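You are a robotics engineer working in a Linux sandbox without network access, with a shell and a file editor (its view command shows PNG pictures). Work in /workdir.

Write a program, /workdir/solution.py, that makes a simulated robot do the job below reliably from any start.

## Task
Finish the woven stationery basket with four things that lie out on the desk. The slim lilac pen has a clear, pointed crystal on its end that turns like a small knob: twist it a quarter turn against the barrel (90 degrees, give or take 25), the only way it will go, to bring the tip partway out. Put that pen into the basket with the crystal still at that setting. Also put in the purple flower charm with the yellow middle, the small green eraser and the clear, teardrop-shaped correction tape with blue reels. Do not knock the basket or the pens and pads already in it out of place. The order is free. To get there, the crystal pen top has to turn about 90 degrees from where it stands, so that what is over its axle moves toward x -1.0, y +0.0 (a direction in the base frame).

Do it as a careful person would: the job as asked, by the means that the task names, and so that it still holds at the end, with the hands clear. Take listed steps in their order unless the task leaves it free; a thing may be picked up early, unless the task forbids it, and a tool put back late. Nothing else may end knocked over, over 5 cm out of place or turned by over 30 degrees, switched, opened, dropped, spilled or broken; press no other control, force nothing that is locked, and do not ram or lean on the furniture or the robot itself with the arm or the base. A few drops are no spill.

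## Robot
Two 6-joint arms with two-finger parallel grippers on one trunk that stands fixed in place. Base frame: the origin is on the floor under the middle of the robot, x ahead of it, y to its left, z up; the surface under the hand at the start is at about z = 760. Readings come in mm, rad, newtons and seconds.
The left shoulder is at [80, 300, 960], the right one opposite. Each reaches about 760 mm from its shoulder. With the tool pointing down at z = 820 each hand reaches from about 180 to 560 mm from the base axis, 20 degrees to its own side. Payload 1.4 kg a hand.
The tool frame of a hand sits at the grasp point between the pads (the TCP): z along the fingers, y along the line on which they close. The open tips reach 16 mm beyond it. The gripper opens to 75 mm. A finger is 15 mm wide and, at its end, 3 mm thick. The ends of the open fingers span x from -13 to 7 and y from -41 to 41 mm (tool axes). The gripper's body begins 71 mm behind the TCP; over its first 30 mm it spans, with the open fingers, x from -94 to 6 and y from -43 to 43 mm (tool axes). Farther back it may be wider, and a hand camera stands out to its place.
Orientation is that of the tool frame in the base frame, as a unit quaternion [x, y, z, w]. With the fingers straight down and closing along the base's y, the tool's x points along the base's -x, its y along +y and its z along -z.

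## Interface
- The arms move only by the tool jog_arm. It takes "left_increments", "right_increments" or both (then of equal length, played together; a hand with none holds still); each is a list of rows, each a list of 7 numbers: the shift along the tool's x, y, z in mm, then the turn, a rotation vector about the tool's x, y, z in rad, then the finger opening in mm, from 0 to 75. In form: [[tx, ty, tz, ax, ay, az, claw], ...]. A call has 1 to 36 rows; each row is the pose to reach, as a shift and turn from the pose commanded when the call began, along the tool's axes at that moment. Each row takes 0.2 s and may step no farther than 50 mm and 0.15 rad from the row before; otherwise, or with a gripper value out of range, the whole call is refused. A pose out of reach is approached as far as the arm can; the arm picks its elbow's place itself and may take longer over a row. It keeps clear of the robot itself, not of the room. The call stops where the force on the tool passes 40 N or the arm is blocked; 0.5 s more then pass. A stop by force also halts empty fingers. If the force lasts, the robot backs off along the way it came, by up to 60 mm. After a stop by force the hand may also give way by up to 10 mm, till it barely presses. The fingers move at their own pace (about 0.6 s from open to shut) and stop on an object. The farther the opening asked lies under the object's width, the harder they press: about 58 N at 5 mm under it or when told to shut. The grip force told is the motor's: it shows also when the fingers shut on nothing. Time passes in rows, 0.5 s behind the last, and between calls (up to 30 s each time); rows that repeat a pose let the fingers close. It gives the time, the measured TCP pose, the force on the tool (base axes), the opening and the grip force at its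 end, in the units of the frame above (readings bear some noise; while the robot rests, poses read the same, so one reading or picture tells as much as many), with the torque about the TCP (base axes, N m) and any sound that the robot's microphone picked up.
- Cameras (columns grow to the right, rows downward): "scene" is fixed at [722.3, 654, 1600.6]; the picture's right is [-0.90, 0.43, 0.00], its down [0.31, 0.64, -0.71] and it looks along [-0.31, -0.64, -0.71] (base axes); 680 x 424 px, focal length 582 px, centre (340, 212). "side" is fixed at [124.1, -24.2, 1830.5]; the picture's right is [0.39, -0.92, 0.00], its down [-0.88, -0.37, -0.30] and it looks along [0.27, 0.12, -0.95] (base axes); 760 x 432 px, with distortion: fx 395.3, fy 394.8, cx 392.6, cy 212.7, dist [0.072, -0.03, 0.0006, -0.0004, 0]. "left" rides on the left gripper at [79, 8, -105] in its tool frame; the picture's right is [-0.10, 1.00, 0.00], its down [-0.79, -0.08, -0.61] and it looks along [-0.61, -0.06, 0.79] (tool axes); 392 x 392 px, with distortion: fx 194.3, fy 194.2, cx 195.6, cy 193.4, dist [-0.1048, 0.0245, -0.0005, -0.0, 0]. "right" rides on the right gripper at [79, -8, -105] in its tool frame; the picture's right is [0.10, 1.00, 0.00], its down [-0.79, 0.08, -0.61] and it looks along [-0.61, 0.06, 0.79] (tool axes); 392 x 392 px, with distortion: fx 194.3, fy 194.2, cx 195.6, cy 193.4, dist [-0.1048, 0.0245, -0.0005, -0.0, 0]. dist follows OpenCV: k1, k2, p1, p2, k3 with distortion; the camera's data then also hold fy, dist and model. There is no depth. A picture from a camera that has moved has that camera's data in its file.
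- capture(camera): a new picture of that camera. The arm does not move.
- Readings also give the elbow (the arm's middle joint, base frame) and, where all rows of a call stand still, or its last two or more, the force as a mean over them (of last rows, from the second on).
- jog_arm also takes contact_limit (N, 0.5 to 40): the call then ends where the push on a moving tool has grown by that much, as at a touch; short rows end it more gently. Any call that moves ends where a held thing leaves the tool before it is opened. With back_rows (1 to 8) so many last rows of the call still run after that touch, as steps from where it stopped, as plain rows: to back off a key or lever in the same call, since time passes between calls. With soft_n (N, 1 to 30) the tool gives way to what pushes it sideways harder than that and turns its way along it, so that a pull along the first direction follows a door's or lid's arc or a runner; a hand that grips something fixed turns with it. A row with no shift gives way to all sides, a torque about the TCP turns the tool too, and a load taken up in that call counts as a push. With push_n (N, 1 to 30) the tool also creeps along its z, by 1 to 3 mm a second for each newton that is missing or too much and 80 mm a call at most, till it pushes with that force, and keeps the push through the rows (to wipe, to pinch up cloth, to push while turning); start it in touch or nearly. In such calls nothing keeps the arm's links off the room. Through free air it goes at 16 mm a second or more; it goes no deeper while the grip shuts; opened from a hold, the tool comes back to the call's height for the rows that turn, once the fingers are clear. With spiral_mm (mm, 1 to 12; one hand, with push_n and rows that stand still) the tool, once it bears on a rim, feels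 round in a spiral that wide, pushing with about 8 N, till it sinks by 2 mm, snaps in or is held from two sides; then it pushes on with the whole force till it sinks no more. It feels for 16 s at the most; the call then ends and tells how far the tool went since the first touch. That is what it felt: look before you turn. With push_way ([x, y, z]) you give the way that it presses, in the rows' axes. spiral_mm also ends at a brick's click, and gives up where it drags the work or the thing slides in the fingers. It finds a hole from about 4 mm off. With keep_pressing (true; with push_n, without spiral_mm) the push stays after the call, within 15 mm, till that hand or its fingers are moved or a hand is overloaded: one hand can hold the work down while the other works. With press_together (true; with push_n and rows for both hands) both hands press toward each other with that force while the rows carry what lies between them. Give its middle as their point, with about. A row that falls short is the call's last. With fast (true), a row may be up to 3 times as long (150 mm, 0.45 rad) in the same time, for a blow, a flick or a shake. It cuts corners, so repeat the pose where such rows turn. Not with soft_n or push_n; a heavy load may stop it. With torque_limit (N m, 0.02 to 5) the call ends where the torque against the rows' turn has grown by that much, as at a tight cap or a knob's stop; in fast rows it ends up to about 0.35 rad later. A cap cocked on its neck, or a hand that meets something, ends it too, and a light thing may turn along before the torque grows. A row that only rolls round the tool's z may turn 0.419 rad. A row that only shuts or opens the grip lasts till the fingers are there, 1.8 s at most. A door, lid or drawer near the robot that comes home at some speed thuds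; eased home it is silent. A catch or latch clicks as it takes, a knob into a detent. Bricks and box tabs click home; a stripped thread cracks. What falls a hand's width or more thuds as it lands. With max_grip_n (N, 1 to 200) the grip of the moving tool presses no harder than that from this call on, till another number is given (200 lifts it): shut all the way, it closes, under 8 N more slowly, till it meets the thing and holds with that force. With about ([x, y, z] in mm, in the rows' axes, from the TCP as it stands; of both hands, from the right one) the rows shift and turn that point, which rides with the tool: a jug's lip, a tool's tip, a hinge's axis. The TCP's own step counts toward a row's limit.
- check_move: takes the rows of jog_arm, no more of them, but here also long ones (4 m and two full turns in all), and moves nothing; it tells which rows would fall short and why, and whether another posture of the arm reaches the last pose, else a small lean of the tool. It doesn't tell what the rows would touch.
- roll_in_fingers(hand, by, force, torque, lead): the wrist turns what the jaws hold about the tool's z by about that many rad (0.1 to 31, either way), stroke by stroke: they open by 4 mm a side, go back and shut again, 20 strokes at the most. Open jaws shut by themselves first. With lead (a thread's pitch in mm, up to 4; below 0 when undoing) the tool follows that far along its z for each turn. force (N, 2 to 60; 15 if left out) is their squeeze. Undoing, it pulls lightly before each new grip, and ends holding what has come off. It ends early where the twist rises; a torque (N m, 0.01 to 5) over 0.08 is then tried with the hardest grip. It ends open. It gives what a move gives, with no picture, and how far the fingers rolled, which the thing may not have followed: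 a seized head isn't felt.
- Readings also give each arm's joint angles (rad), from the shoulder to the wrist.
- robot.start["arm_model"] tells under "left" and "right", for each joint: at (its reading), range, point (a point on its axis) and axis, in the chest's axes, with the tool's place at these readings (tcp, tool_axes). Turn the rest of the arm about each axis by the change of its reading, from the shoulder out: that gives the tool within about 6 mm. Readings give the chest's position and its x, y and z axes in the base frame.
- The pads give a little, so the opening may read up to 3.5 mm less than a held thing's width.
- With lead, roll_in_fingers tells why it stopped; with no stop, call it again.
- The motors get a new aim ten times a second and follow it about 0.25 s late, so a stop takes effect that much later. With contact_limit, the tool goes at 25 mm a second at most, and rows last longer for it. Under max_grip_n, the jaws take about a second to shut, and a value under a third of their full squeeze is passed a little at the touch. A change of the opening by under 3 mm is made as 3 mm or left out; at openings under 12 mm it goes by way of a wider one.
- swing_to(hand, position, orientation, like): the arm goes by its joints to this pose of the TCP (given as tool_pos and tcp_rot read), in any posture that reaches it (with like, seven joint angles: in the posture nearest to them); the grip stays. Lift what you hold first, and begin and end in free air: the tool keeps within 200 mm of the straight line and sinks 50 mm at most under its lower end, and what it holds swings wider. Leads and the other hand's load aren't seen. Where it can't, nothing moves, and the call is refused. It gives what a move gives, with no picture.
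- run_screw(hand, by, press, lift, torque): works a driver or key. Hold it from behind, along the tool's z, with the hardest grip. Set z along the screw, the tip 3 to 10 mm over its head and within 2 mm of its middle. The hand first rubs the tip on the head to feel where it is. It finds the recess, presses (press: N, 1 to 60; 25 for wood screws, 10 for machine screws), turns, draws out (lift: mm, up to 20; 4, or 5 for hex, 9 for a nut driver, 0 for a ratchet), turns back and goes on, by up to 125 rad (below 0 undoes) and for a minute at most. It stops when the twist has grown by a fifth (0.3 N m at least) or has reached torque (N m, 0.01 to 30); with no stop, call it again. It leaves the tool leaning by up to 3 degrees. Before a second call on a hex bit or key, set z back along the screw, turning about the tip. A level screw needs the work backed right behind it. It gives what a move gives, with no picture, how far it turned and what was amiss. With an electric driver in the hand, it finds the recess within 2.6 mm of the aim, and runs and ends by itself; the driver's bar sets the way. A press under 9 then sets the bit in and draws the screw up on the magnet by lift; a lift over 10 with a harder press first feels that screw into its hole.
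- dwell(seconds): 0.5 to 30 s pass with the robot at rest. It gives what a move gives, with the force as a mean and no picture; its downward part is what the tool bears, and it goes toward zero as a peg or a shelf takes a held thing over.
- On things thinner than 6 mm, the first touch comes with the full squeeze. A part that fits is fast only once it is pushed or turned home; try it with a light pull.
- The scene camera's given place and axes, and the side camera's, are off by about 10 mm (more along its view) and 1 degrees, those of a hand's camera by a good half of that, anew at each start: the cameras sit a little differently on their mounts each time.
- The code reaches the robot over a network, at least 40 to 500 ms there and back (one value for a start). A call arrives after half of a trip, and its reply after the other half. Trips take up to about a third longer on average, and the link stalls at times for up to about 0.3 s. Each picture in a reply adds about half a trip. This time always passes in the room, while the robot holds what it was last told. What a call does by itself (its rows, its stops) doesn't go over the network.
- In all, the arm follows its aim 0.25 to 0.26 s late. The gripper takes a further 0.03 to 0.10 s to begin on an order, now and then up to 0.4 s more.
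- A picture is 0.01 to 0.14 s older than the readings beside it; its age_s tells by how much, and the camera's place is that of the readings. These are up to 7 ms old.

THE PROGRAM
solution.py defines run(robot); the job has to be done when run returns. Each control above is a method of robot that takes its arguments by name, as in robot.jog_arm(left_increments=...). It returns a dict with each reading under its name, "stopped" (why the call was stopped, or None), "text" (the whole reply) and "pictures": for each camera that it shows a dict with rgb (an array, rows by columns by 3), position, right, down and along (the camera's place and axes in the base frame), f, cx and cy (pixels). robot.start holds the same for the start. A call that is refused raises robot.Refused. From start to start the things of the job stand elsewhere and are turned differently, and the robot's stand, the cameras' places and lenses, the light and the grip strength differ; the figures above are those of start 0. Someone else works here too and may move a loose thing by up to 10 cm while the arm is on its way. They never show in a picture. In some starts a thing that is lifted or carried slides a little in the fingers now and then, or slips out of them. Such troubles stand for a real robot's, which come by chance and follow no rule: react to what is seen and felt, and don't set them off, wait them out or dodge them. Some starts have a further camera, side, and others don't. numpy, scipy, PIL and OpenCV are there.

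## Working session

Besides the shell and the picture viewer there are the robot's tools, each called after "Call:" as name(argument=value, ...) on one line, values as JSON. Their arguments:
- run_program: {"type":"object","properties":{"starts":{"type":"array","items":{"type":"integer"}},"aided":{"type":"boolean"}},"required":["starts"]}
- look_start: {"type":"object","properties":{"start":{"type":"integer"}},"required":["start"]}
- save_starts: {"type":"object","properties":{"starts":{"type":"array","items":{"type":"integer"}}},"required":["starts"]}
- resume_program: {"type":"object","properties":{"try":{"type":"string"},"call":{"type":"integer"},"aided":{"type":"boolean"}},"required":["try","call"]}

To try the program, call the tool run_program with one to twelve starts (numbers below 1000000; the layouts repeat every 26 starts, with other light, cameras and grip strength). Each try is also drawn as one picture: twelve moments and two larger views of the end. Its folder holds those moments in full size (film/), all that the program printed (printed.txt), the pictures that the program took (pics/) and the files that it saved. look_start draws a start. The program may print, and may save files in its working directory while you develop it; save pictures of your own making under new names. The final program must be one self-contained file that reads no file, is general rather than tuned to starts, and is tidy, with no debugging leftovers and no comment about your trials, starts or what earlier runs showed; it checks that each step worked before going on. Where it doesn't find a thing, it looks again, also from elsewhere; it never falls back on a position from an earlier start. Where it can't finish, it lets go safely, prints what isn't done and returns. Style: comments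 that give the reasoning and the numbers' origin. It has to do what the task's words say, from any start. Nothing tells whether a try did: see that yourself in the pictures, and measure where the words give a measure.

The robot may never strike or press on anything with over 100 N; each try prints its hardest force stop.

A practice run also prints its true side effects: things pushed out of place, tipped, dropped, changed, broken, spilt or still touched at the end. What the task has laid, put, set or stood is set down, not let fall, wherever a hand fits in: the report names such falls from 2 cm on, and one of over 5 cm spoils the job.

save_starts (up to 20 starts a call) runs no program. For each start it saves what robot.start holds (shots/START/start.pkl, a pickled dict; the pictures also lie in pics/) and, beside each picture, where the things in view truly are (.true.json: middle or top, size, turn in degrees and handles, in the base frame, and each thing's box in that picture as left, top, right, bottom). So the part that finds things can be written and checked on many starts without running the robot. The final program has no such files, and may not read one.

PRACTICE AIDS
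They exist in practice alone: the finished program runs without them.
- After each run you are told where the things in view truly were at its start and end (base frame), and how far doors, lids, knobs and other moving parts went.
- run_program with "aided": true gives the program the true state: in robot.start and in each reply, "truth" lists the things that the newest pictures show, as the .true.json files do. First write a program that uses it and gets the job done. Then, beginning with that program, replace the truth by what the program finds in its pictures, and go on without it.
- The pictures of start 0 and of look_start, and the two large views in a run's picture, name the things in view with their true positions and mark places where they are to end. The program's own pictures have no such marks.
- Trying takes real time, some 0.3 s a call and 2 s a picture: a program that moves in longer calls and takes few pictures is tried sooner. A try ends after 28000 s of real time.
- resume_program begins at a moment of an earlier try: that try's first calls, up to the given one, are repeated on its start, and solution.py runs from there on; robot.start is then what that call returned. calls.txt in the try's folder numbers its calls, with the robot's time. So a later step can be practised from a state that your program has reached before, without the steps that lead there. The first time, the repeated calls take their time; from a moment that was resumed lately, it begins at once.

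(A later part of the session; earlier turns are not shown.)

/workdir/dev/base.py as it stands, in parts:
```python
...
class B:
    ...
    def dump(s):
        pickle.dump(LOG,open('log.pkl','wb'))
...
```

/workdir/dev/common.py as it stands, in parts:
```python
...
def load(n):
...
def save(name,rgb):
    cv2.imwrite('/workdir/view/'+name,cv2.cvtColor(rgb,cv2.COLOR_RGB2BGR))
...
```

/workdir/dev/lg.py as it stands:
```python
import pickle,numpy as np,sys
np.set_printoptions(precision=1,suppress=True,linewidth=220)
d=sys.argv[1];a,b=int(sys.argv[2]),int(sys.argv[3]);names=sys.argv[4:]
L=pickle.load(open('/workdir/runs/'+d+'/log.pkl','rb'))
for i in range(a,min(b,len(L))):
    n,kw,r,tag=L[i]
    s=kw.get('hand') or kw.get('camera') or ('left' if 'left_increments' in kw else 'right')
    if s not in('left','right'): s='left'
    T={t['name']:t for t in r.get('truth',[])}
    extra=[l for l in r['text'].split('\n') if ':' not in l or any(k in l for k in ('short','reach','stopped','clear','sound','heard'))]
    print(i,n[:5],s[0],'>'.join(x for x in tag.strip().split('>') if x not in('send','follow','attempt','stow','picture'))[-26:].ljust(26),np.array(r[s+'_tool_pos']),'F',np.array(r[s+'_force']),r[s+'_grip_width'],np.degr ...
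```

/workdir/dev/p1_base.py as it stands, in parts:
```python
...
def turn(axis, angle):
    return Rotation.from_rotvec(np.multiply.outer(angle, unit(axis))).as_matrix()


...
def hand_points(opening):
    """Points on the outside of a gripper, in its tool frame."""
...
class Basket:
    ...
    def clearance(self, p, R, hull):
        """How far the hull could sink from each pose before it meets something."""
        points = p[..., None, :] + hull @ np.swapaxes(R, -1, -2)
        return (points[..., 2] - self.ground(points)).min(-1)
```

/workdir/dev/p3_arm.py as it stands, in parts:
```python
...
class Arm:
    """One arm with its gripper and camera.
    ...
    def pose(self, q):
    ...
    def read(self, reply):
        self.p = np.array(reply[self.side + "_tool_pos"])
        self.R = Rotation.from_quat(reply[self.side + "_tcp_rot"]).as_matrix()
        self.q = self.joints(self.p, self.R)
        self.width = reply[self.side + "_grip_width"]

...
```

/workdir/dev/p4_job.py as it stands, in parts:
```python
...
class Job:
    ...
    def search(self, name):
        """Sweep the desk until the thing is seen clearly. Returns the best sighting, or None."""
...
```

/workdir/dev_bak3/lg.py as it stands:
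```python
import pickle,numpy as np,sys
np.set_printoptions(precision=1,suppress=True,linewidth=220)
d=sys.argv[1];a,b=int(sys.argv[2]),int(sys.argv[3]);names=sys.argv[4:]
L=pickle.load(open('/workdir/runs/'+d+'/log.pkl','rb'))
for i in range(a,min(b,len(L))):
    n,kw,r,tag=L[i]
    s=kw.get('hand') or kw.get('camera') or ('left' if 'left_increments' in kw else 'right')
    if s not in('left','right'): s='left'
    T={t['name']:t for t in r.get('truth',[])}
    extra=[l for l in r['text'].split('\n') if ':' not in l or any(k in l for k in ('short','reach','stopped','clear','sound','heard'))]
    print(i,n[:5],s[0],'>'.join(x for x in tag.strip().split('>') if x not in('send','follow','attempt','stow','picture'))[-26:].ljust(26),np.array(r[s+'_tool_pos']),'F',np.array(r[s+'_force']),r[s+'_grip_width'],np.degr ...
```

View /workdir/runs/018_start14/film.png

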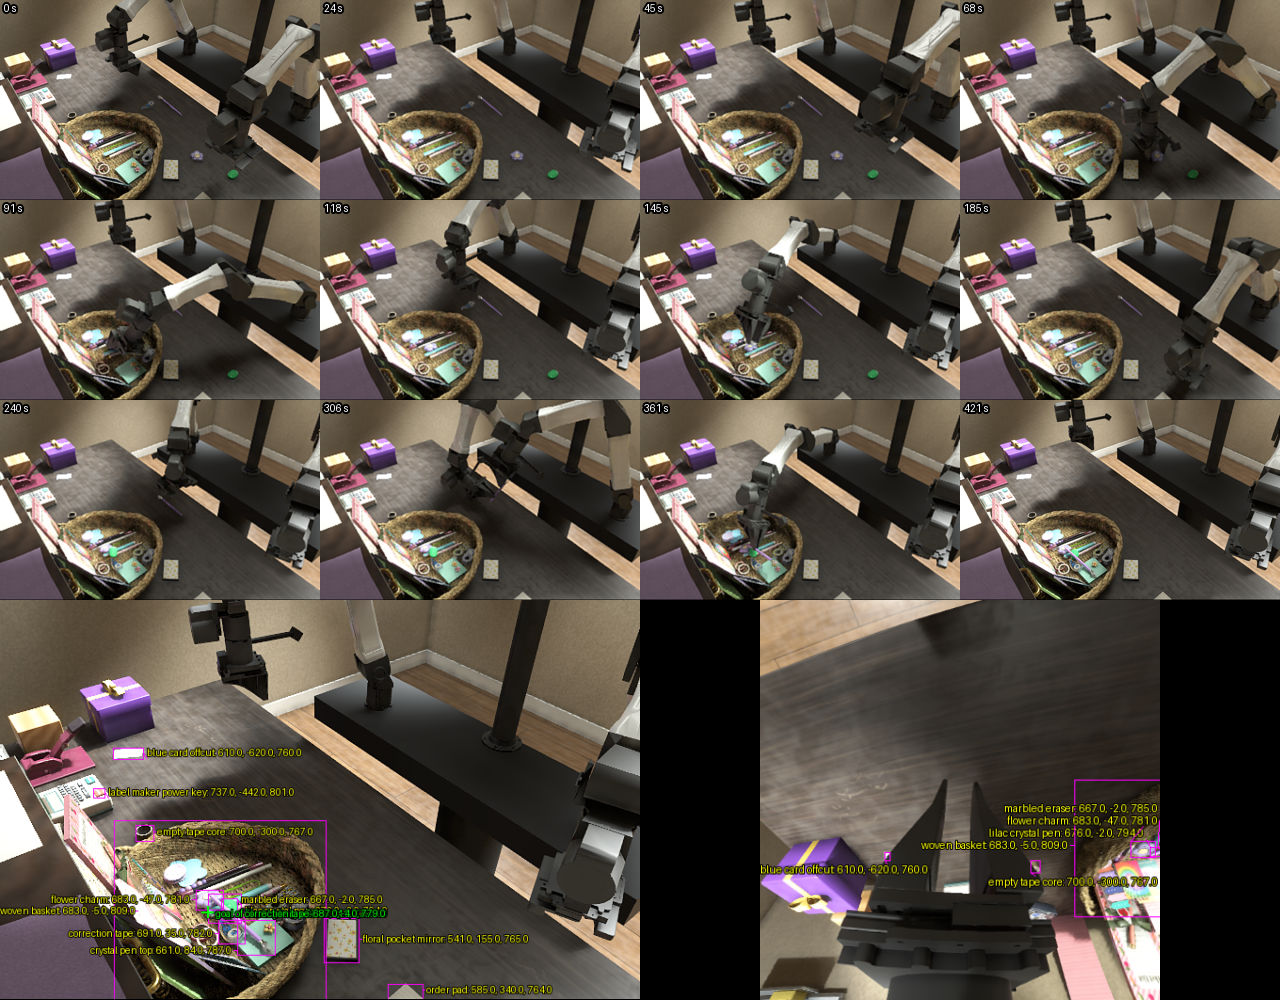

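```bash
cd /workdir; python dev/t32.py 018 | cut -c1-250; python dev/lg.py 018_start14 214 228 "pink flower magnet" "crystal pen top" "lilac crystal pen" | cut -c1-260; python dev/lg.py 018_start13 76 92 | cut -c1-420
```

```text
018_start11 charm  l [  4.  16. 793.] ['rainbow pocket 5(0)/-9']
018_start11 tape   r [-36.   7. 796.] []
018_start11 eraser l [-33. -46. 787.] []
018_start11 pen    l [ -9.  71. 788.] []
018_start13 charm  r [-28.  25. 784.] []
018_start13 eraser l [-40.  61. 789.] ['yellow flower  8(5)/-18']
018_start13 pen    r [ -2.  -2. 792.] ['teal highlight 7(7)/1']
018_start14 charm  l [-29. -35. 797.] []
018_start14 tape   r [ -8.  51. 794.] []
018_start14 eraser l [-17.  -9. 793.] []
018_start14 pen    r [-13.   0. 799.] []
018_start21 charm  r [-18.  24. 786.] []
018_start21 tape   r [-38.  13. 795.] []
018_start21 eraser l [-34.  56. 790.] ['yellow flower  6(1)/-7']
018_start21 pen    r [ -4.  -4. 790.] []
lilac crystal pen [ 24.   9. 775.] [7.0, 7.0, 81.0] 23.0 [767.0, 784.0]
woven basket [  0.   0. 809.] [411.0, 393.0, 98.0] -90.0 [760.0, 858.0]
flower charm [-12.  27. 776.] [48.0, 45.0, 12.0] -44.0 [769.0, 782.0]
marbled eraser [-33.  56. 783.] [27.0, 39.0, 10.0] -38.0 [778.0, 788.0]
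correction tape [-44.  16. 782.] [31.0, 68.0, 12.0] -141.0 [768.0, 796.0]
long marker cap [-112.  -63.  775.] [12.0, 12.0, 29.0] 83.0 [769.0, 781.0]
white pencil [-58. -58. 774.] [9.0, 9.0, 159.0] 83.0 [769.0, 778.0]
black twin marker [-47. -71. 775.] [11.0, 11.0, 158.0] 83.0 [770.0, 781.0]
flower sticky note pad [   1. -133.  772.] [74.0, 72.0, 6.0] -90.0 [769.0, 775.0]
beaded pen [-29. -87. 775.] [10.0, 10.0, 150.0] 85.0 [769.0, 780.0]
pink flower magnet [-45. 104. 783.] [20.0, 20.0, 10.0] -90.0 [778.0, 788.0]
blue pocket notebook [ 49. 125. 818.] [86.0, 117.0, 2.0] -58.0 [769.0, 867.0]
grey floral bag clip [-112.   75.  775.] [34.0, 75.0, 11.0] -55.0 [769.0, 780.0]
yellow flower magnet [-50.  85. 783.] [20.0, 20.0, 10.0] -97.0 [778.0, 788.0]
lemon print bag clip [-105.   38.  775.] [34.0, 75.0, 11.0] -68.0 [769.0, 780.0]
mint sticky note pad [-29.  88. 774.] [76.0, 76.0, 9.0] -85.0 [769.0, 778.0]
teal highlighter [-54. -16. 776.] [13.0, 13.0, 113.0] 81.0 [769.0, 782.0]
floral click pen [-66.  -1. 775.] [12.0, 10.0, 135.0] 84.0 [768.0, 782.0]
giant paper clip [-49. -35. 771.] [31.0, 102.0, 4.0] -90.0 [769.0, 772.0]
teal highlighter cap [ -6. -23. 776.] [15.0, 13.0, 41.0] 81.0 [769.0, 783.0]
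floral washi tape [ 42.  32. 779.] [36.0, 36.0, 8.0] -81.0 [769.0, 788.0]
pink lined pad [103.   0. 837.] [107.0, 147.0, 7.0] -91.0 [769.0, 904.0]
whale sticky note pack [ 89. -23. 820.] [82.0, 111.0, 3.0] -91.0 [769.0, 870.0]
magenta washi tape [ 46.  11. 773.] [36.0, 36.0, 8.0] -88.0 [769.0, 777.0]
rainbow pocket notebook [ 61.  98. 818.] [87.0, 117.0, 2.0] -58.0 [769.0, 867.0]
tie-dye memo pad [ 75. -62. 811.] [58.0, 89.0, 8.0] -94.0 [769.0, 852.0]
clear pencil cap [ 17. -67. 774.] [9.0, 9.0, 35.0] 83.0 [769.0, 778.0]
biscuit shaped clip [  22. -135.  779.] [41.0, 41.0, 8.0] 61.0 [775.0, 783.0]
214 jog_a r place>settle               [665.7   1.8 910.1] F [-5.2 -3.4 -0.4] 6.2 [ 23  62  43  33  88 108] [] [[658.0, 79.0, 908.0]] [[675.0, -5.0, 890.0]]
215 jog_a r place>settle               [666.5   2.5 906.1] F [-1.1 -1.3  0.3] 6.2 [ 23  63  41  34  89 108] [] [[660.0, 80.0, 904.0]] [[675.0, -5.0, 886.0]]
216 captu r place>look                 [666.5   2.5 906.1] F [-1.1 -1.3  0.3] 6.2 [ 23  63  41  34  89 108] [] [[660.0, 80.0, 904.0]] [[675.0, -4.0, 886.0]]
217 jog_a r place                      [655.7  -1.1 825.8] F [-3.  -0.6  0.9] 6.2 [ 23  70  41  35  89 108] [] [[649.0, 76.0, 822.0]] [[662.0, -9.0, 806.0]]
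218 jog_a r place>touch_down>stay      [661.1   1.3 817.5] F [-4.2 -2.1  3.2] 6.2 [ 23  71  42  31  89 108] [] [[654.0, 79.0, 815.0]] [[668.0, -6.0, 799.0]]
219 swing r place>sync                 [663.1   1.4 818.6] F [-4.7 -2.4  0.5] 6.2 [ 23  71  42  30  89 108] [] [[656.0, 80.0, 815.0]] [[670.0, -5.0, 799.0]]
220 jog_a r place>release>grip>stay    [664.6   2.3 821. ] F [ 2.5  1.3 -0.2] 18.3 [ 23  71  42  30  89 108] [] [[662.0, 84.0, 787.0]] [[677.0, -2.0, 794.0]]
221 jog_a r place>shift>slide          [642.   -7.9 861.8] F [6.3 2.6 0.1] 18.3 [ 23  61  52  32  89 108] [] [[661.0, 84.0, 787.0]] [[676.0, -2.0, 794.0]]
222 jog_a r place                      [646.1  -4.9 940.7] F [-2.1 -1.2 -2.1] 18.3 [ 23  53  53  32  89 108] [] [[661.0, 84.0, 787.0]] [[676.0, -2.0, 794.0]]
223 swing r place>park>travel>sync     [646.7  -5.8 940. ] F [7.3 2.  0.9] 18.3 [ 23  53  53  31  89 108] [] [[661.0, 84.0, 787.0]] [[676.0, -2.0, 794.0]]
224 jog_a r place>park>travel          [ 335.5 -397.8  938.1] F [ 3.  -1.5  0.9] 18.3 [-20  15  97  68  90   0] [] [[661.0, 84.0, 787.0]] [[676.0, -2.0, 794.0]]
225 swing l left_out>sweep>travel>sync [333.6 397.6 941.3] F [-1.1 -1.1 -0.1] 49.7 [-20  14  98  68  90   0] [] [[661.0, 84.0, 787.0]] [[676.0, -2.0, 794.0]]
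226 jog_a l left_out>sweep>travel      [373.4 449.8 939.8] F [-4.8 -2.7 -1.8] 49.7 [-25  19  91  62  90   0] [] [[661.0, 84.0, 787.0]] [[676.0, -2.0, 794.0]]
227 captu l left_out>sweep>look        [373.4 449.8 939.8] F [-4.8 -2.7 -1.8] 49.7 [-25  19  91  62  90   0] [] [[661.0, 84.0, 787.0]] [[676.0, -2.0, 794.0]]
76 jog_a r place>shift>slide          [586.5 -32.  844.9] F [ 7.2  3.6 -0.7] 56.9 [25 61 47 50 98 85]
77 jog_a r place                      [592.5 -29.2 916.5] F [ 0.  -0.8 -3.6] 56.9 [25 53 47 51 98 85]
78 swing r place>park>travel>sync     [592.1 -29.9 914.6] F [-5.  -2.4 -2.4] 56.9 [25 53 48 51 98 85]
79 jog_a r place>park>travel          [ 334.2 -399.4  936.5] F [ 3.7 -1.2  0.9] 56.9 [-20  14  98  67  90   1]
80 swing r search>sweep>travel>sync   [ 334.2 -399.2  936.3] F [0.6 0.3 0.1] 56.9 [-20  14  98  67  91   1]
81 jog_a r search>sweep>travel        [ 354.8 -442.   941.4] F [-3.6  2.4 -2.1] 56.9 [-26  17  93  64  90   0]
82 captu r search>sweep>look          [ 354.8 -442.   941.4] F [-3.6  2.4 -2.1] 56.9 [-26  17  93  64  90   0]
83 swing r search>sweep>travel>sync   [ 354.9 -441.8  941.6] F [ 0.4  0.1 -0.5] 56.9 [-25  17  93  64  90   0]
84 jog_a r search>sweep>travel        [ 388.5 -307.4  940.9] F [-2.   0.3 -0.1] 56.9 [-1 17 93 64 90  0]
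85 captu r search>sweep>look          [ 388.5 -307.4  940.9] F [-2.   0.3 -0.1] 56.9 [-1 17 93 64 90  0]
86 swing r search>sweep>travel>sync   [ 388.4 -307.6  941.1] F [ 0.  -0.9  0. ] 56.9 [-1 17 93 64 90  0]
87 jog_a r search>sweep>travel        [ 363.  -167.6  941.9] F [-1.  -0.4  1.5] 56.9 [23 17 92 64 90  0]
88 captu r search>sweep>look          [ 363.  -167.6  941.9] F [-1.  -0.4  1.5] 56.9 [23 17 92 64 90  0]
89 swing r search>sweep>travel>sync   [ 363.  -167.7  941.9] F [-1.1 -0.3 -0.5] 56.9 [23 17 92 64 90  0]
90 jog_a r search>sweep>travel        [281.6 -55.1 940.7] F [1.6 1.6 0.9] 56.9 [48 17 93 64 90  0]
91 captu r search>sweep>look          [281.6 -55.1 940.7] F [1.6 1.6 0.9] 56.9 [48 17 93 64 90  0]
```

```bash
cd /workdir; python dev/lg.py 018_start13 92 125 | cut -c1-520; python - <<'E'
import pickle,numpy as np
L=pickle.load(open('/workdir/runs/018_start14/log.pkl','rb'))
last=None
for i,l in enumerate(L):
    for t in l[2].get('truth',[]):
        if t['name']=='pink flower magnet':
            k=(tuple(t['centre']),t.get('yaw'))
            if k!=last: print(i,l[3],t); last=k
E
```

```text
92 swing r rch>sweep>park>travel>sync [281.7 -55.3 940.6] F [-0.5  0.4  0.2] 56.9 [48 17 93 64 90  0]
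93 jog_a r search>sweep>park>travel   [ 334.9 -401.7  938.9] F [ 2.5 -1.4  0.1] 56.9 [-20  15  97  68  90   0]
94 swing l search>sweep>travel>sync   [333.5 399.7 939.7] F [-0.4 -0.4 -0.1] 75.1 [-20  14  98  68  90   0]
95 jog_a l search>sweep>travel        [354.3 441.7 940.2] F [-3.5 -1.8 -0.9] 75.1 [-26  17  94  64  90   0]
96 captu l search>sweep>look          [354.3 441.7 940.2] F [-3.5 -1.8 -0.9] 75.1 [-26  17  94  64  90   0]
97 swing l search>sweep>travel>sync   [354.3 441.5 940.3] F [ 1.1  0.1 -1.4] 75.1 [-26  17  94  64  90   0]
98 jog_a l search>sweep>travel        [389.4 304.8 941.4] F [-3.9  0.4 -1.3] 75.1 [-1 17 93 64 90  0]
99 captu l search>sweep>look          [389.4 304.8 941.4] F [-3.9  0.4 -1.3] 75.1 [-1 17 93 64 90  0]
100 swing l search>sweep>travel>sync   [389.4 304.9 941.5] F [-0.3 -0.2 -0.5] 75.1 [-1 17 93 64 90  0]
101 jog_a l search>sweep>travel        [361.8 169.1 941.4] F [-2.6  1.6 -1. ] 75.1 [23 17 93 64 90  0]
102 captu l search>sweep>look          [361.8 169.1 941.4] F [-2.6  1.6 -1. ] 75.1 [23 17 93 64 90  0]
103 swing l search>sweep>travel>sync   [361.8 169.1 941.6] F [-0.6  0.3  0. ] 75.1 [23 17 93 64 90  0]
104 jog_a l search>sweep>travel        [279.6  55.1 941. ] F [-0.4 -0.1 -0.5] 75.1 [48 17 93 64 90  0]
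105 captu l search>sweep>look          [279.6  55.1 941. ] F [-0.4 -0.1 -0.5] 75.1 [48 17 93 64 90  0]
106 swing l rch>sweep>park>travel>sync [279.6  55.2 941. ] F [-0.1 -1.1  0.2] 75.1 [48 17 93 64 90  0]
107 jog_a l search>sweep>park>travel   [333.7 399.6 936.7] F [7.5 2.1 0.9] 75.1 [-20  15  98  68  90   0]
108 swing r search>sweep>travel>sync   [ 335.  -401.5  938.8] F [-1.9  1.4 -1.1] 56.9 [-20  15  97  68  90   0]
109 jog_a r search>sweep>travel        [ 236.  -433.1  940.3] F [ 3.  -0.8  0.5] 56.9 [-37   0 114  67  91   0]
110 captu r search>sweep>look          [ 236.  -433.1  940.3] F [ 3.  -0.8  0.5] 56.9 [-37   0 114  67  91   0]
111 swing r search>park>travel>sync    [ 236.  -432.8  940.2] F [-0.6  0.5 -0.1] 56.9 [-37   0 114  67  91   0]
112 jog_a r search>park>travel         [ 332.2 -402.3  940.7] F [-3.5  0.1 -1.3] 56.9 [-21  14  98  68  90   0]
113 jog_a r pick>grip>stay             [ 333.1 -402.3  940.8] F [-0.9  0.3 -0.2] 74.9 [-21  14  98  68  90   0]
114 swing r pick>aim_at>travel>sync    [ 333.  -402.6  940.9] F [-0.2  0.  -0.4] 74.9 [-21  14  98  68  90   0]
115 jog_a r pick>aim_at>travel         [ 221.6 -293.1  866.8] F [ 4.3 -1.2  0.4] 74.9 [ -1  -9 139  50  90  13] right hand out of reach, approached as far as the arm can: row 8 (row 8: the arm would meet the robot's body; short by 13.0 mm and 0.0 rad)
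116 swing l recover>sync               [333.6 399.5 936.5] F [-0.1  0.6 -0.5] 75.1 [-20  15  98  68  90   0]
117 swing l recover>park>travel>sync   [333.7 399.5 936.5] F [ 1.1 -0.3  0.6] 75.1 [-20  15  98  68  90   0]
118 jog_a l recover>park>travel        [331.9 399.  937. ] F [-0.1  0.4 -0.5] 75.1 [-20  15  98  68  90   0]
119 swing r recover>sync               [ 221.2 -293.1  866.8] F [-0.3 -1.3 -0.3] 74.9 [ -1  -9 139  50  90  13]
120 jog_a r recover>release>grip>stay  [ 221.2 -293.1  866.8] F [ 0.2 -0.1  0.5] 74.9 [ -1  -9 139  50  90  13]
121 jog_a r recover>back_off           [ 220.6 -292.9  933.3] F [ 0.2 -0.5 -3.4] 74.9 [ -1 -14 127  67  90  13]
122 swing r recover>park>travel>sync   [ 220.8 -293.2  933.3] F [ 1.1 -0.3  0.5] 74.9 [ -1 -14 127  67  90  13]
123 jog_a r recover>park>travel        [ 330.8 -398.9  940.5] F [-3.4  1.4 -1.1] 74.9 [-20  14  98  68  90   0]
124 swing r search>sweep>travel>sync   [ 331.1 -398.8  940.6] F [ 0.1 -0.2 -0.2] 74.9 [-20  13  98  68  90   0]
0  {'name': 'pink flower magnet', 'centre': [638.0, 98.0, 783.0], 'size': [20.0, 20.0, 10.0], 'yaw': -90.0, 'tilt': 0, 'foot_top_z': [778.0, 788.0]}
101  attempt>stow>place>release>grip>stay>send {'name': 'pink flower magnet', 'centre': [637.0, 99.0, 783.0], 'size': [20.0, 20.0, 10.0], 'yaw': -90.0, 'tilt': 0, 'foot_top_z': [778.0, 788.0]}
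102  attempt>stow>place>shift>slide>follow>send {'name': 'pink flower magnet', 'centre': [636.0, 98.0, 783.0], 'size': [20.0, 20.0, 10.0], 'yaw': -91.0, 'tilt': 0, 'foot_top_z': [778.0, 788.0]}
229  attempt>left_out>sweep>travel>follow>send {'name': 'pink flower magnet', 'centre': [605.0, 67.0, 775.0], 'size': [20.0, 20.0, 10.0], 'yaw': -27.0, 'tilt': 155, 'foot_top_z': [765.0, 785.0]}
```

```bash
cd /workdir; ls runs/018_start14/film runs/018_start14/pics | head -80; python - <<'E'
from PIL import Image
import glob
fs=sorted(glob.glob('/workdir/runs/018_start14/film/*'))
ims=[Image.open(f) for f in fs]
print([(f.split('/')[-1],i.size) for f,i in zip(fs,ims)])
E
```

```text
runs/018_start14/film:
00_0s.png
01_24s.png
02_45s.png
03_68s.png
04_91s.png
05_118s.png
06_145s.png
07_185s.png
08_240s.png
09_306s.png
10_361s.png
11_421s.png

runs/018_start14/pics:
000_left.json
000_left.png
000_right.json
000_right.png
000_scene.json
000_scene.png
000_side.json
000_side.png
008_scene.json
008_scene.png
011_left.json
011_left.png
015_left.json
015_left.png
018_left.json
018_left.png
024_right.json
024_right.png
028_right.json
028_right.png
031_right.json
031_right.png
037_left.json
037_left.png
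041_left.json
041_left.png
049_left.json
049_left.png
052_left.json
052_left.png
062_left.json
062_left.png
071_left.json
071_left.png
085_right.json
085_right.png
088_right.json
088_right.png
096_right.json
096_right.png
099_right.json
099_right.png
111_right.json
111_right.png
118_right.json
118_right.png
131_left.json
131_left.png
138_left.json
138_left.png
141_left.json
141_left.png
150_left.json
150_left.png
156_left.json
156_left.png
169_right.json
169_right.png
172_right.json
172_right.png
179_right.json
179_right.png
182_right.json
182_right.png
187_right.json
[('00_0s.png', (640, 400)), ('01_24s.png', (640, 400)), ('02_45s.png', (640, 400)), ('03_68s.png', (640, 400)), ('04_91s.png', (640, 400)), ('05_118s.png', (640, 400)), ('06_145s.png', (640, 400)), ('07_185s.png', (640, 400)), ('08_240s.png', (640, 400)), ('09_306s.png', (640, 400)), ('10_361s.png', (640, 400)), ('11_421s.png', (640, 400))]
```

```bash
cd /workdir; python - <<'E'
from PIL import Image
import glob
fs=sorted(glob.glob('/workdir/runs/018_start14/film/*'))
W=Image.new('RGB',(1500,1000))
for k,i in enumerate((0,7,8,9,10,11)):
    im=Image.open(fs[i]).crop((130,250,310,370)).resize((750,500),Image.LANCZOS).resize((500,333*1),Image.LANCZOS) if 0 else Image.open(fs[i]).crop((150,250,300,400)).resize((500,500),Image.LANCZOS)
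    W.paste(im,(500*(k%3),500*(k//3)))
W.save('view/m14.png')
E
```

```text
(no output)
```

View /workdir/view/m14.png

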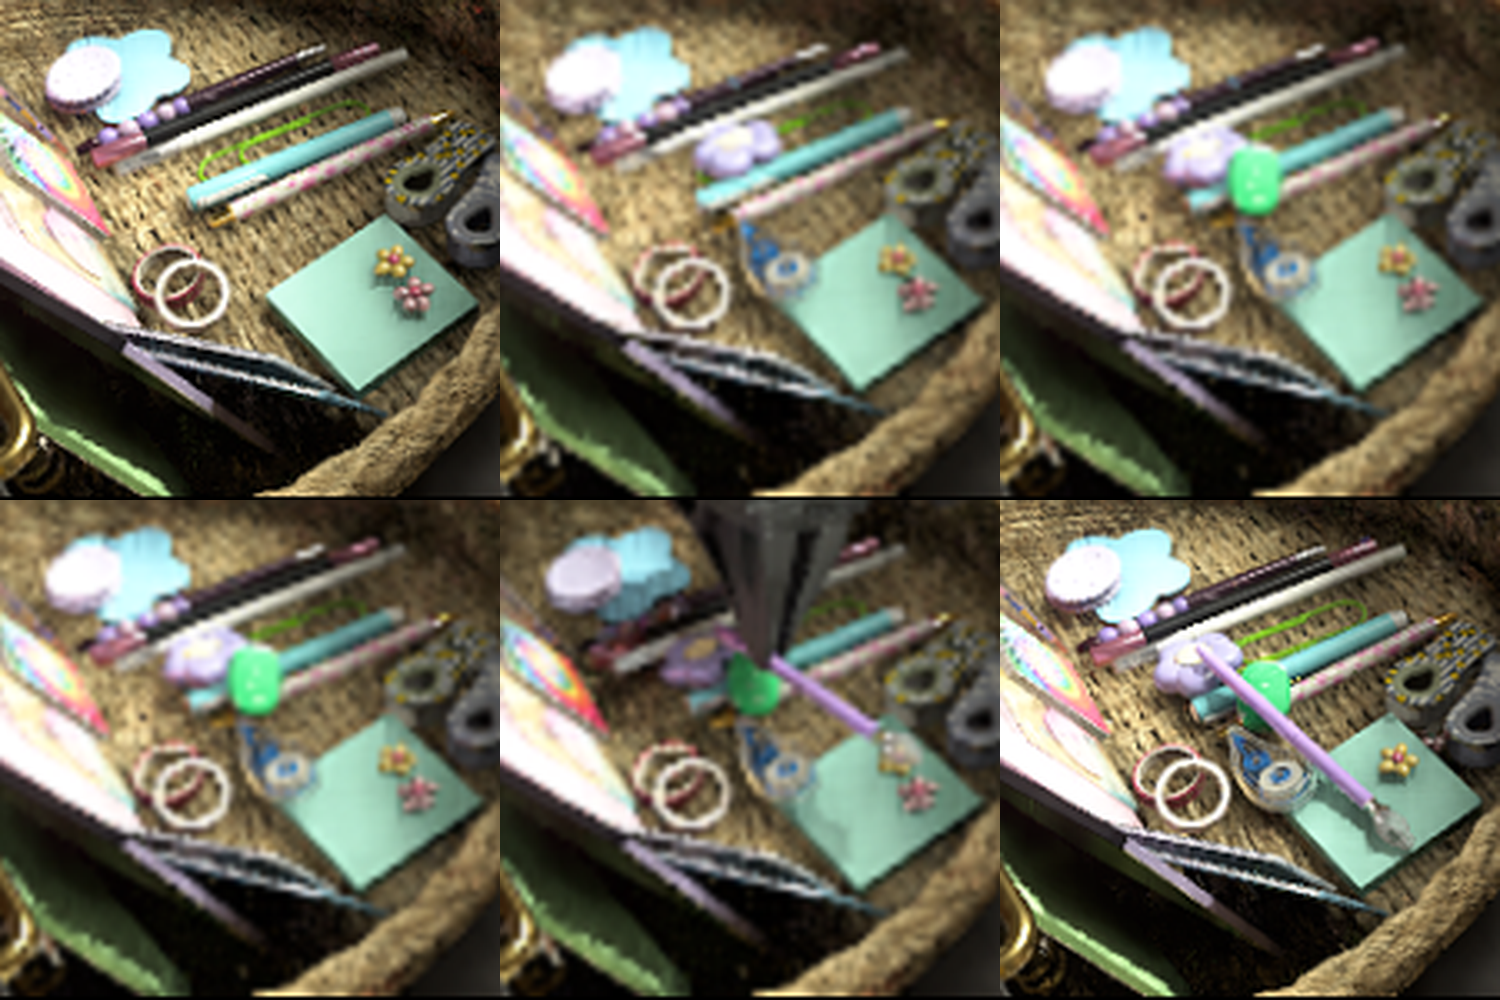

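```bash
cd /workdir; cat dev/p1_base.py dev/p2_see.py dev/p3_arm.py | grep -v '#DEV' > solution.py; cat >> solution.py <<'E'
import pickle, re
def run(robot):
    arm = Arm(robot, "right")
    out = []
    p0, R0 = arm.pose(arm.aim)
    for az, roll, lean, z in product((-30, 0, 30, 55, 75), (-105, -70, -35, 0, 35, 70, 105), (-20, 0, 20), (776, 860)):
        a = np.radians(az)
        R = Rotation.from_euler("ZYZ", [a, np.pi, np.radians(roll)]).as_matrix() @ turn(np.array([0., 1, 0]), np.radians(lean))
        rs = np.arange(380, 79, -10.)
        ps = np.array([[*(arm.shoulder[:2] + r * np.array([np.cos(a), np.sin(a)])), z] for r in rs])
        rows = np.column_stack([(ps - p0) @ R0, np.tile(Rotation.from_matrix(R0.T @ R).as_rotvec(), (len(rs), 1)), np.full(len(rs), 75.)])
        try:
            t = robot.check_move(right_increments=rows.tolist())["text"]
        except robot.Refused as e:
            t = 'REF ' + str(e)
        out.append((az, roll, lean, z, ps, R, t))
    pickle.dump(out, open('probe.pkl', 'wb'))
    for o in out[::40]: print(o[:4], o[-1][:400])
E
```

```text
(no output)
```

Call:
run_program(starts=[13], aided=true)

```text
start 13: the program ran to its end; ended at 42 s after 211 calls; force stops 0; side effects: none; picture: runs/019_start13/film.png
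truly, at the start (base frame, mm): lilac crystal pen middle [280.0, -123.0, 764.0], turned 0.0 degrees; crystal pen top middle [281.0, -211.0, 766.0], turned to 0.0 degrees (shut 0.0, open 180.0); woven basket middle [633.0, -55.0, 809.0], turned -90.0 degrees; flower charm middle [395.0, 95.0, 766.0], turned 104.0 degrees; marbled eraser middle [386.0, 221.0, 765.0], turned 83.0 degrees; correction tape middle [247.0, -274.0, 766.0], turned -96.0 degrees; order pad middle [535.0, 290.0, 764.0], turned -86.0 degrees; correction tape takeup reel middle [249.0, -274.0, 765.0], turned to -0.0 degrees (shut 0.0, open 360.0); correction tape supply reel middle [230.0, -272.0, 765.0], turned to -0.0 degrees (shut 0.0, open 360.0); cream note card middle [490.0, 440.0, 761.0], turned -90.0 degrees; floral pocket mirror middle [491.0, 105.0, 765.0], turned -130.0 degrees; long marker cap middle [521.0, -118.0, 775.0], turned 83.0 degrees; green note card middle [590.0, 440.0, 761.0], turned -90.0 degrees; white pencil middle [575.0, -113.0, 774.0], turned 83.0 degrees; empty tape core middle [650.0, -350.0, 767.0], turned -90.0 degrees; black twin marker middle [586.0, -126.0, 775.0], turned 83.0 degrees
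truly, at the end (base frame, mm): lilac crystal pen middle [280.0, -123.0, 764.0], turned 0.0 degrees; crystal pen top middle [281.0, -211.0, 766.0], turned to 0.0 degrees (shut 0.0, open 180.0); woven basket middle [633.0, -55.0, 809.0], turned -90.0 degrees; flower charm middle [395.0, 95.0, 766.0], turned 104.0 degrees; marbled eraser middle [386.0, 221.0, 765.0], turned 83.0 degrees; correction tape middle [247.0, -274.0, 766.0], turned -96.0 degrees; order pad middle [535.0, 290.0, 764.0], turned -86.0 degrees; correction tape takeup reel middle [249.0, -274.0, 765.0], turned to -0.0 degrees (shut 0.0, open 360.0); correction tape supply reel middle [230.0, -272.0, 765.0], turned to -0.0 degrees (shut 0.0, open 360.0); cream note card middle [490.0, 440.0, 761.0], turned -90.0 degrees; floral pocket mirror middle [491.0, 105.0, 765.0], turned -130.0 degrees; long marker cap middle [521.0, -118.0, 775.0], turned 83.0 degrees; green note card middle [590.0, 440.0, 761.0], turned -90.0 degrees; white pencil middle [575.0, -113.0, 774.0], turned 83.0 degrees; empty tape core middle [650.0, -350.0, 767.0], turned -90.0 degrees; black twin marker middle [586.0, -126.0, 775.0], turned 83.0 degrees
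truly, parts that move: crystal pen top turns from 0 (shut) to 180 (open) degrees: 0 at the start, 0 to 0 on the way, 0 at the end; correction tape takeup reel turns from 0 (shut) to 360 (open) degrees: -0 at the start, -0 to -0 on the way, -0 at the end; correction tape supply reel turns from 0 (shut) to 360 (open) degrees: -0 at the start, -0 to -0 on the way, -0 at the end
(-30, -105, -20, 776) right hand would fall short: row 20, 21, 22, 23, 24, 25, 26, 27, 28, 29, 30, 31 (row 20: the arm would meet the robot's body; short by 8.0 mm and 0.0 rad; no clear posture reaches the last pose from here)
(-30, 105, 20, 776) right hand would fall short: row 16, 17, 18, 19, 20, 21, 22, 23, 24, 25, 26, 27, 28, 29, 30, 31 (row 16: the arm would meet the robot's body; short by 7.0 mm and 0.0 rad; no clear posture reaches the last pose from here)
(0, 105, 0, 776) right hand would fall short: row 21, 22, 23, 24, 25, 26, 27, 28, 29, 30, 31 (row 21: the arm would meet the robot's body; short by 9.0 mm and 0.0 rad; no clear posture reaches the last pose from here)
(30, 105, -20, 776) right hand would fall short: row 20, 21, 22, 23, 24, 25, 26, 27, 28, 29, 30, 31 (row 20: the arm would meet the robot's body; short by 8.0 mm and 0.0 rad; no clear posture reaches the last pose from here)
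(55, 70, 20, 776) right hand would fall short: row 19, 20, 21, 22, 23, 24, 25, 26, 27, 28, 29, 30, 31 (row 19: the arm would meet the robot's body; short by 4.0 mm and 0.0 rad; no clear posture reaches the last pose from here)
(75, 70, 0, 776) right hand would fall short: row 1, 2, 3, 4, 5, 6, 7, 8, 9, 10, 11, 12, 13, 14, 15, 16, 17, 18, 19, 20, 21, 22, 23, 24, 25, 26, 27, 28, 29, 30, 31 (row 1: the arm would meet the robot's body; short by 35.0 mm and 0.0 rad; no clear posture reaches the last pose from here)
```

```bash
cd /workdir; cat dev/common.py | head -40; cat > dev/t40.py <<'E'
import pickle,re,sys,numpy as np
sys.path.insert(0,'/workdir/dev')
exec(open('/workdir/dev/p1_base.py').read())
np.set_printoptions(precision=0,suppress=True,linewidth=220)
O=pickle.load(open('/workdir/runs/019_start13/probe.pkl','rb'))
B=Basket(np.array([2000.,0,828])); H=hand_points(75)
for az,roll,lean,z,ps,R,t in O:
    m=re.search(r'row (\d+): ([^;]*); short by ([\d.]+)',t)
    k=int(m.group(1))-1 if m else len(ps)
    c=B.clearance(ps,R,H)
    mine=np.argmax(c<-3) if (c<-3).any() else len(ps)
    if mine>k:
        p=ps[k]; pts=p+H@R.T
        d=np.hypot(pts[:,0]-80,pts[:,1]+300); i=d.argmin()
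        j=pts[:,0].argmin()
        print(az,roll,lean,z,'k',k,'mine',mine,p,m.group(2)[-12:],m.group(3),'clear',round(c[k]),'col',round(d[i]),pts[i],'minx',pts[j])
E
python dev/t40.py
```

```text
import pickle, json, glob, os, numpy as np, cv2
def load(n):
    s=pickle.load(open(f'/workdir/shots/{n}/start.pkl','rb'))
    T={}
    for f in glob.glob(f'/workdir/shots/{n}/pics/*.true.json'):
        cam=os.path.basename(f).split('_')[1].split('.')[0]
        for t in json.load(open(f))['things']:
            d=T.setdefault(t['name'],dict(t,boxes={}))
            if 'box' in t: d['boxes'][cam]=t['box']
    return s,T
def save(name,rgb):
    cv2.imwrite('/workdir/view/'+name,cv2.cvtColor(rgb,cv2.COLOR_RGB2BGR))
def project(p,X):
    X=np.asarray(X,float)-p['position']
    z=X@p['along'];x=X@p['right']/z;y=X@p['down']/z
    if 'dist' in p:
        k1,k2,p1,p2,k3=p['dist'];r2=x*x+y*y;g=1+k1*r2+k2*r2*r2+k3*r2**3
        x,y=x*g+2*p1*x*y+p2*(r2+2*x*x),y*g+p1*(r2+2*y*y)+2*p2*x*y
    return np.stack([p['f']*x+p['cx'],p.get('fy',p['f'])*y+p['cy']],-1)
def topdown(p,x0,x1,y0,y1,z,res=1.0):
    xs=np.arange(x1,x0,-res);ys=np.arange(y1,y0,-res)
    X,Y=np.meshgrid(xs,ys,indexing='ij')
    uv=project(p,np.stack([X,Y,np.full_like(X,z)],-1)).astype(np.float32)
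    return cv2.remap(p['rgb'],uv[...,0]-0.5,uv[...,1]-0.5,cv2.INTER_CUBIC)
def sheet(ims,name,cols=4,scale=1.25,labels=None):
    out=[]
    for i,im in enumerate(ims):
        im=cv2.resize(im,None,fx=scale,fy=scale,interpolation=cv2.INTER_CUBIC) if scale!=1 else im.copy()
        cv2.putText(im,str(labels[i] if labels else i),(4,16),0,0.5,(255,255,0),1); out.append(im)
    H=max(i.shape[0] for i in out);W=max(i.shape[1] for i in out)
    out=[np.pad(i,((0,H-i.shape[0]),(0,W-i.shape[1]),(0,0))) for i in out]
    while len(out)%cols: out.append(out[0]*0)
    save(name,np.vstack([np.hstack(out[i:i+cols]) for i in range(0,len(out),cols)]))
def rays(p,uv):
    K=np.array([[p['f'],0,p['cx']],[0,p.get('fy',p['f']),p['cy']],[0,0,1]])
    n=cv2.undistortPointsIter(np.asarray(uv,float).reshape(-1,1,2),K,np.asarray(p.get('dist',np.zeros(5)),float),None,None,(3,30,1e-9)).reshape(-1,2)
    return n[:,:1]*p['right']+n[:,1:]*p['down']+p['along']
def caps(run):
    """captures of a run: (call index, tag, camera, picture dict, reply)"""
    d=glob.glob(f'/workdir/runs/{run}_start*')[0] if not os.path.isdir(str(run)) else run
-30 0 -20 860 k 18 mine 23 [ 233. -400.  860.] robot's body 5.0 clear 49 col 54 [ 132. -314.  941.] minx [ 108. -356.  941.]
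-30 0 0 860 k 22 mine 23 [ 199. -380.  860.] robot's body 7.0 clear 0 col 50 [ 128. -312.  952.] minx [ 104. -353.  952.]
-30 0 20 860 k 0 mine 22 [ 389. -490.  860.] he shoulder) 10.0 clear 86 col 305 [ 351. -441.  979.] minx [ 327. -482.  979.]
-30 105 -20 776 k 16 mine 17 [ 251. -410.  776.] robot's body 6.0 clear 0 col 135 [ 176. -395.  850.] minx [ 160. -413.  869.]
-30 105 20 860 k 21 mine 22 [ 207. -385.  860.] robot's body 9.0 clear -2 col 88 [ 152. -351.  913.] minx [  86. -420.  889.]
0 0 -20 860 k 18 mine 27 [ 260. -300.  860.] robot's body 5.0 clear 49 col 55 [ 129. -276.  941.] minx [ 129. -324.  941.]
0 0 0 776 k 24 mine 25 [ 200. -300.  776.] robot's body 3.0 clear 0 col 35 [ 105. -276.  868.] minx [ 105. -324.  868.]
0 0 0 860 k 22 mine 27 [ 220. -300.  860.] robot's body 6.0 clear 84 col 51 [ 125. -276.  952.] minx [ 125. -324.  952.]
0 0 20 860 k 0 mine 26 [ 440. -300.  860.] he shoulder) 5.0 clear 86 col 303 [ 382. -276.  979.] minx [ 382. -324.  979.]
30 -105 -20 776 k 16 mine 17 [ 251. -190.  776.] robot's body 5.0 clear 0 col 135 [ 176. -205.  850.] minx [ 160. -187.  869.]
30 -105 20 860 k 21 mine 22 [ 207. -215.  860.] robot's body 7.0 clear -2 col 88 [ 152. -249.  913.] minx [  86. -181.  889.]
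30 0 -20 860 k 18 mine 23 [ 233. -200.  860.] robot's body 5.0 clear 49 col 54 [ 132. -286.  941.] minx [ 108. -245.  941.]
30 0 0 860 k 22 mine 23 [ 199. -220.  860.] robot's body 6.0 clear 0 col 50 [ 128. -288.  952.] minx [ 104. -247.  952.]
30 0 20 860 k 0 mine 22 [ 389. -110.  860.] he shoulder) 14.0 clear 86 col 305 [ 351. -160.  979.] minx [ 327. -118.  979.]
55 -105 -20 776 k 6 mine 8 [244. -38. 776.] robot's body 11.0 clear 0 col 240 [182. -83. 850.] minx [160. -73. 869.]
55 -105 0 860 k 15 mine 16 [ 192. -112.  860.] robot's body 4.0 clear 5 col 152 [ 142. -161.  915.] minx [  83. -137.  925.]
55 -105 20 860 k 14 mine 17 [ 198. -104.  860.] robot's body 10.0 clear -2 col 161 [ 132. -147.  901.] minx [  66.  -56. 1027.]
55 -70 20 860 k 12 mine 13 [209. -87. 860.] robot's body 8.0 clear -2 col 201 [ 149. -111.  913.] minx [ 95. -32. 889.]
55 0 20 860 k 0 mine 12 [278.  11. 860.] he shoulder) 17.0 clear 86 col 311 [265. -50. 979.] minx [225. -23. 979.]
```

```bash
cd /workdir; cat dev/sub.py; cat dev/t25.py; cat dev/t24.py; cat dev/t33.py
```

```text
def sub(f,a,b,n=1):
    f='/workdir/dev/'+f
    s=open(f).read(); assert s.count(a)>=1,(f,a); assert n is None or s.count(a)==n,(f,a,s.count(a)); open(f,'w').write(s.replace(a,b))
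import sys; sys.path.insert(0,'/workdir'); sys.path.insert(0,'/workdir/dev')
from common import *
import solution as S
class Fake:
    Refused=ValueError
    def __init__(s,st): s.start=st
    def swing_to(s,**k): return s.start
for n in range(26):
    st,T=load(n)
    job=S.Job(Fake(st)); b=np.array(T['woven basket']['centre']);b[2]=828;job.basket=S.Basket(b)
    out=[]
    for name in S.THINGS:
        try:
            if name=='pen':
                c=np.array(T['lilac crystal pen']['centre']);ax=S.unit((np.array(T['crystal pen top']['centre'])-c)*(1,1,0));pt=c+17*ax
            elif name=='tape':
                pt=np.array(T['correction tape supply reel']['centre']);ax=S.unit((np.array(T['correction tape takeup reel']['centre'])-pt)*(1,1,0))
            else:
                t=T['marbled eraser' if name=='eraser' else 'flower charm'];pt=np.array(t['centre']);a=np.radians(t['yaw']+90);ax=np.array([np.cos(a),np.sin(a),0])
        except KeyError: out.append(name+' ?');continue
        pt[2]=760;seen=S.Sighting(0,pt,ax)
        pl={a.side[0]:job.plan_grasp(a,name,seen) for a in job.arms}
        arm=job.choose_arm(name,seen);_,p,R=pl[arm.side[0]];job.above(arm,p,R,85)
        out.append('%s %s[%s]'%(name,arm.side[0],' '.join('%s%.2f'%(k,v[0]) for k,v in pl.items() if v)))
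    print(n,b[:2],*['%-24s'%o for o in out])
import sys; sys.path.insert(0,'/workdir'); sys.path.insert(0,'/workdir/dev')
from common import *
import solution as S
class Fake:
    Refused=ValueError
    def __init__(s,st): s.start=st
    def swing_to(s,**k): return s.start
st,T=load(0)
job=S.Job(Fake(st))
for bx in (633,683,733,745):
    out=[]
    for by in (-55,-5,45):
        job.basket=S.Basket(np.array([bx,by,828.]))
        for arm in job.arms:
            f=-1 if arm.side=='left' else 1
            load_=np.outer(np.linspace(-42,120,5),(f,0,0))+(0,0,10)
            q,spot,h=job.plan_drop(arm,'pen',load_)
            out.append('%s%d:%3d(%d,%d e%d)'%(arm.side[0],by,h,*(spot-job.basket.middle)[:2],np.degrees(np.arcsin(f*arm.pose(q)[1][2,0]))))
    print(bx,' '.join(out))
import sys; sys.path.insert(0,'/workdir'); sys.path.insert(0,'/workdir/dev')
from common import *
import solution as S
class Fake:
    Refused=ValueError
    def __init__(s,st): s.start=st
    def swing_to(s,**k): return s.start
st,T=load(0)
job=S.Job(Fake(st))
for name,ends in (('charm',(-24,24)),('eraser',(-20,20))):
  for bx in (633,683,733):
    out=[]
    for by in (-55,-5,45):
        job.basket=S.Basket(np.array([bx,by,828.]))
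        for arm in job.arms:
            load_=np.outer(np.linspace(*ends,5),(1,0,0))+(0,0,10)
            q,spot,h=job.plan_drop(arm,name,load_)
            out.append('%s%d:%3d(%d,%d)'%(arm.side[0],by,h,*(spot-job.basket.middle)[:2]))
    print(bx,' '.join(out))
```

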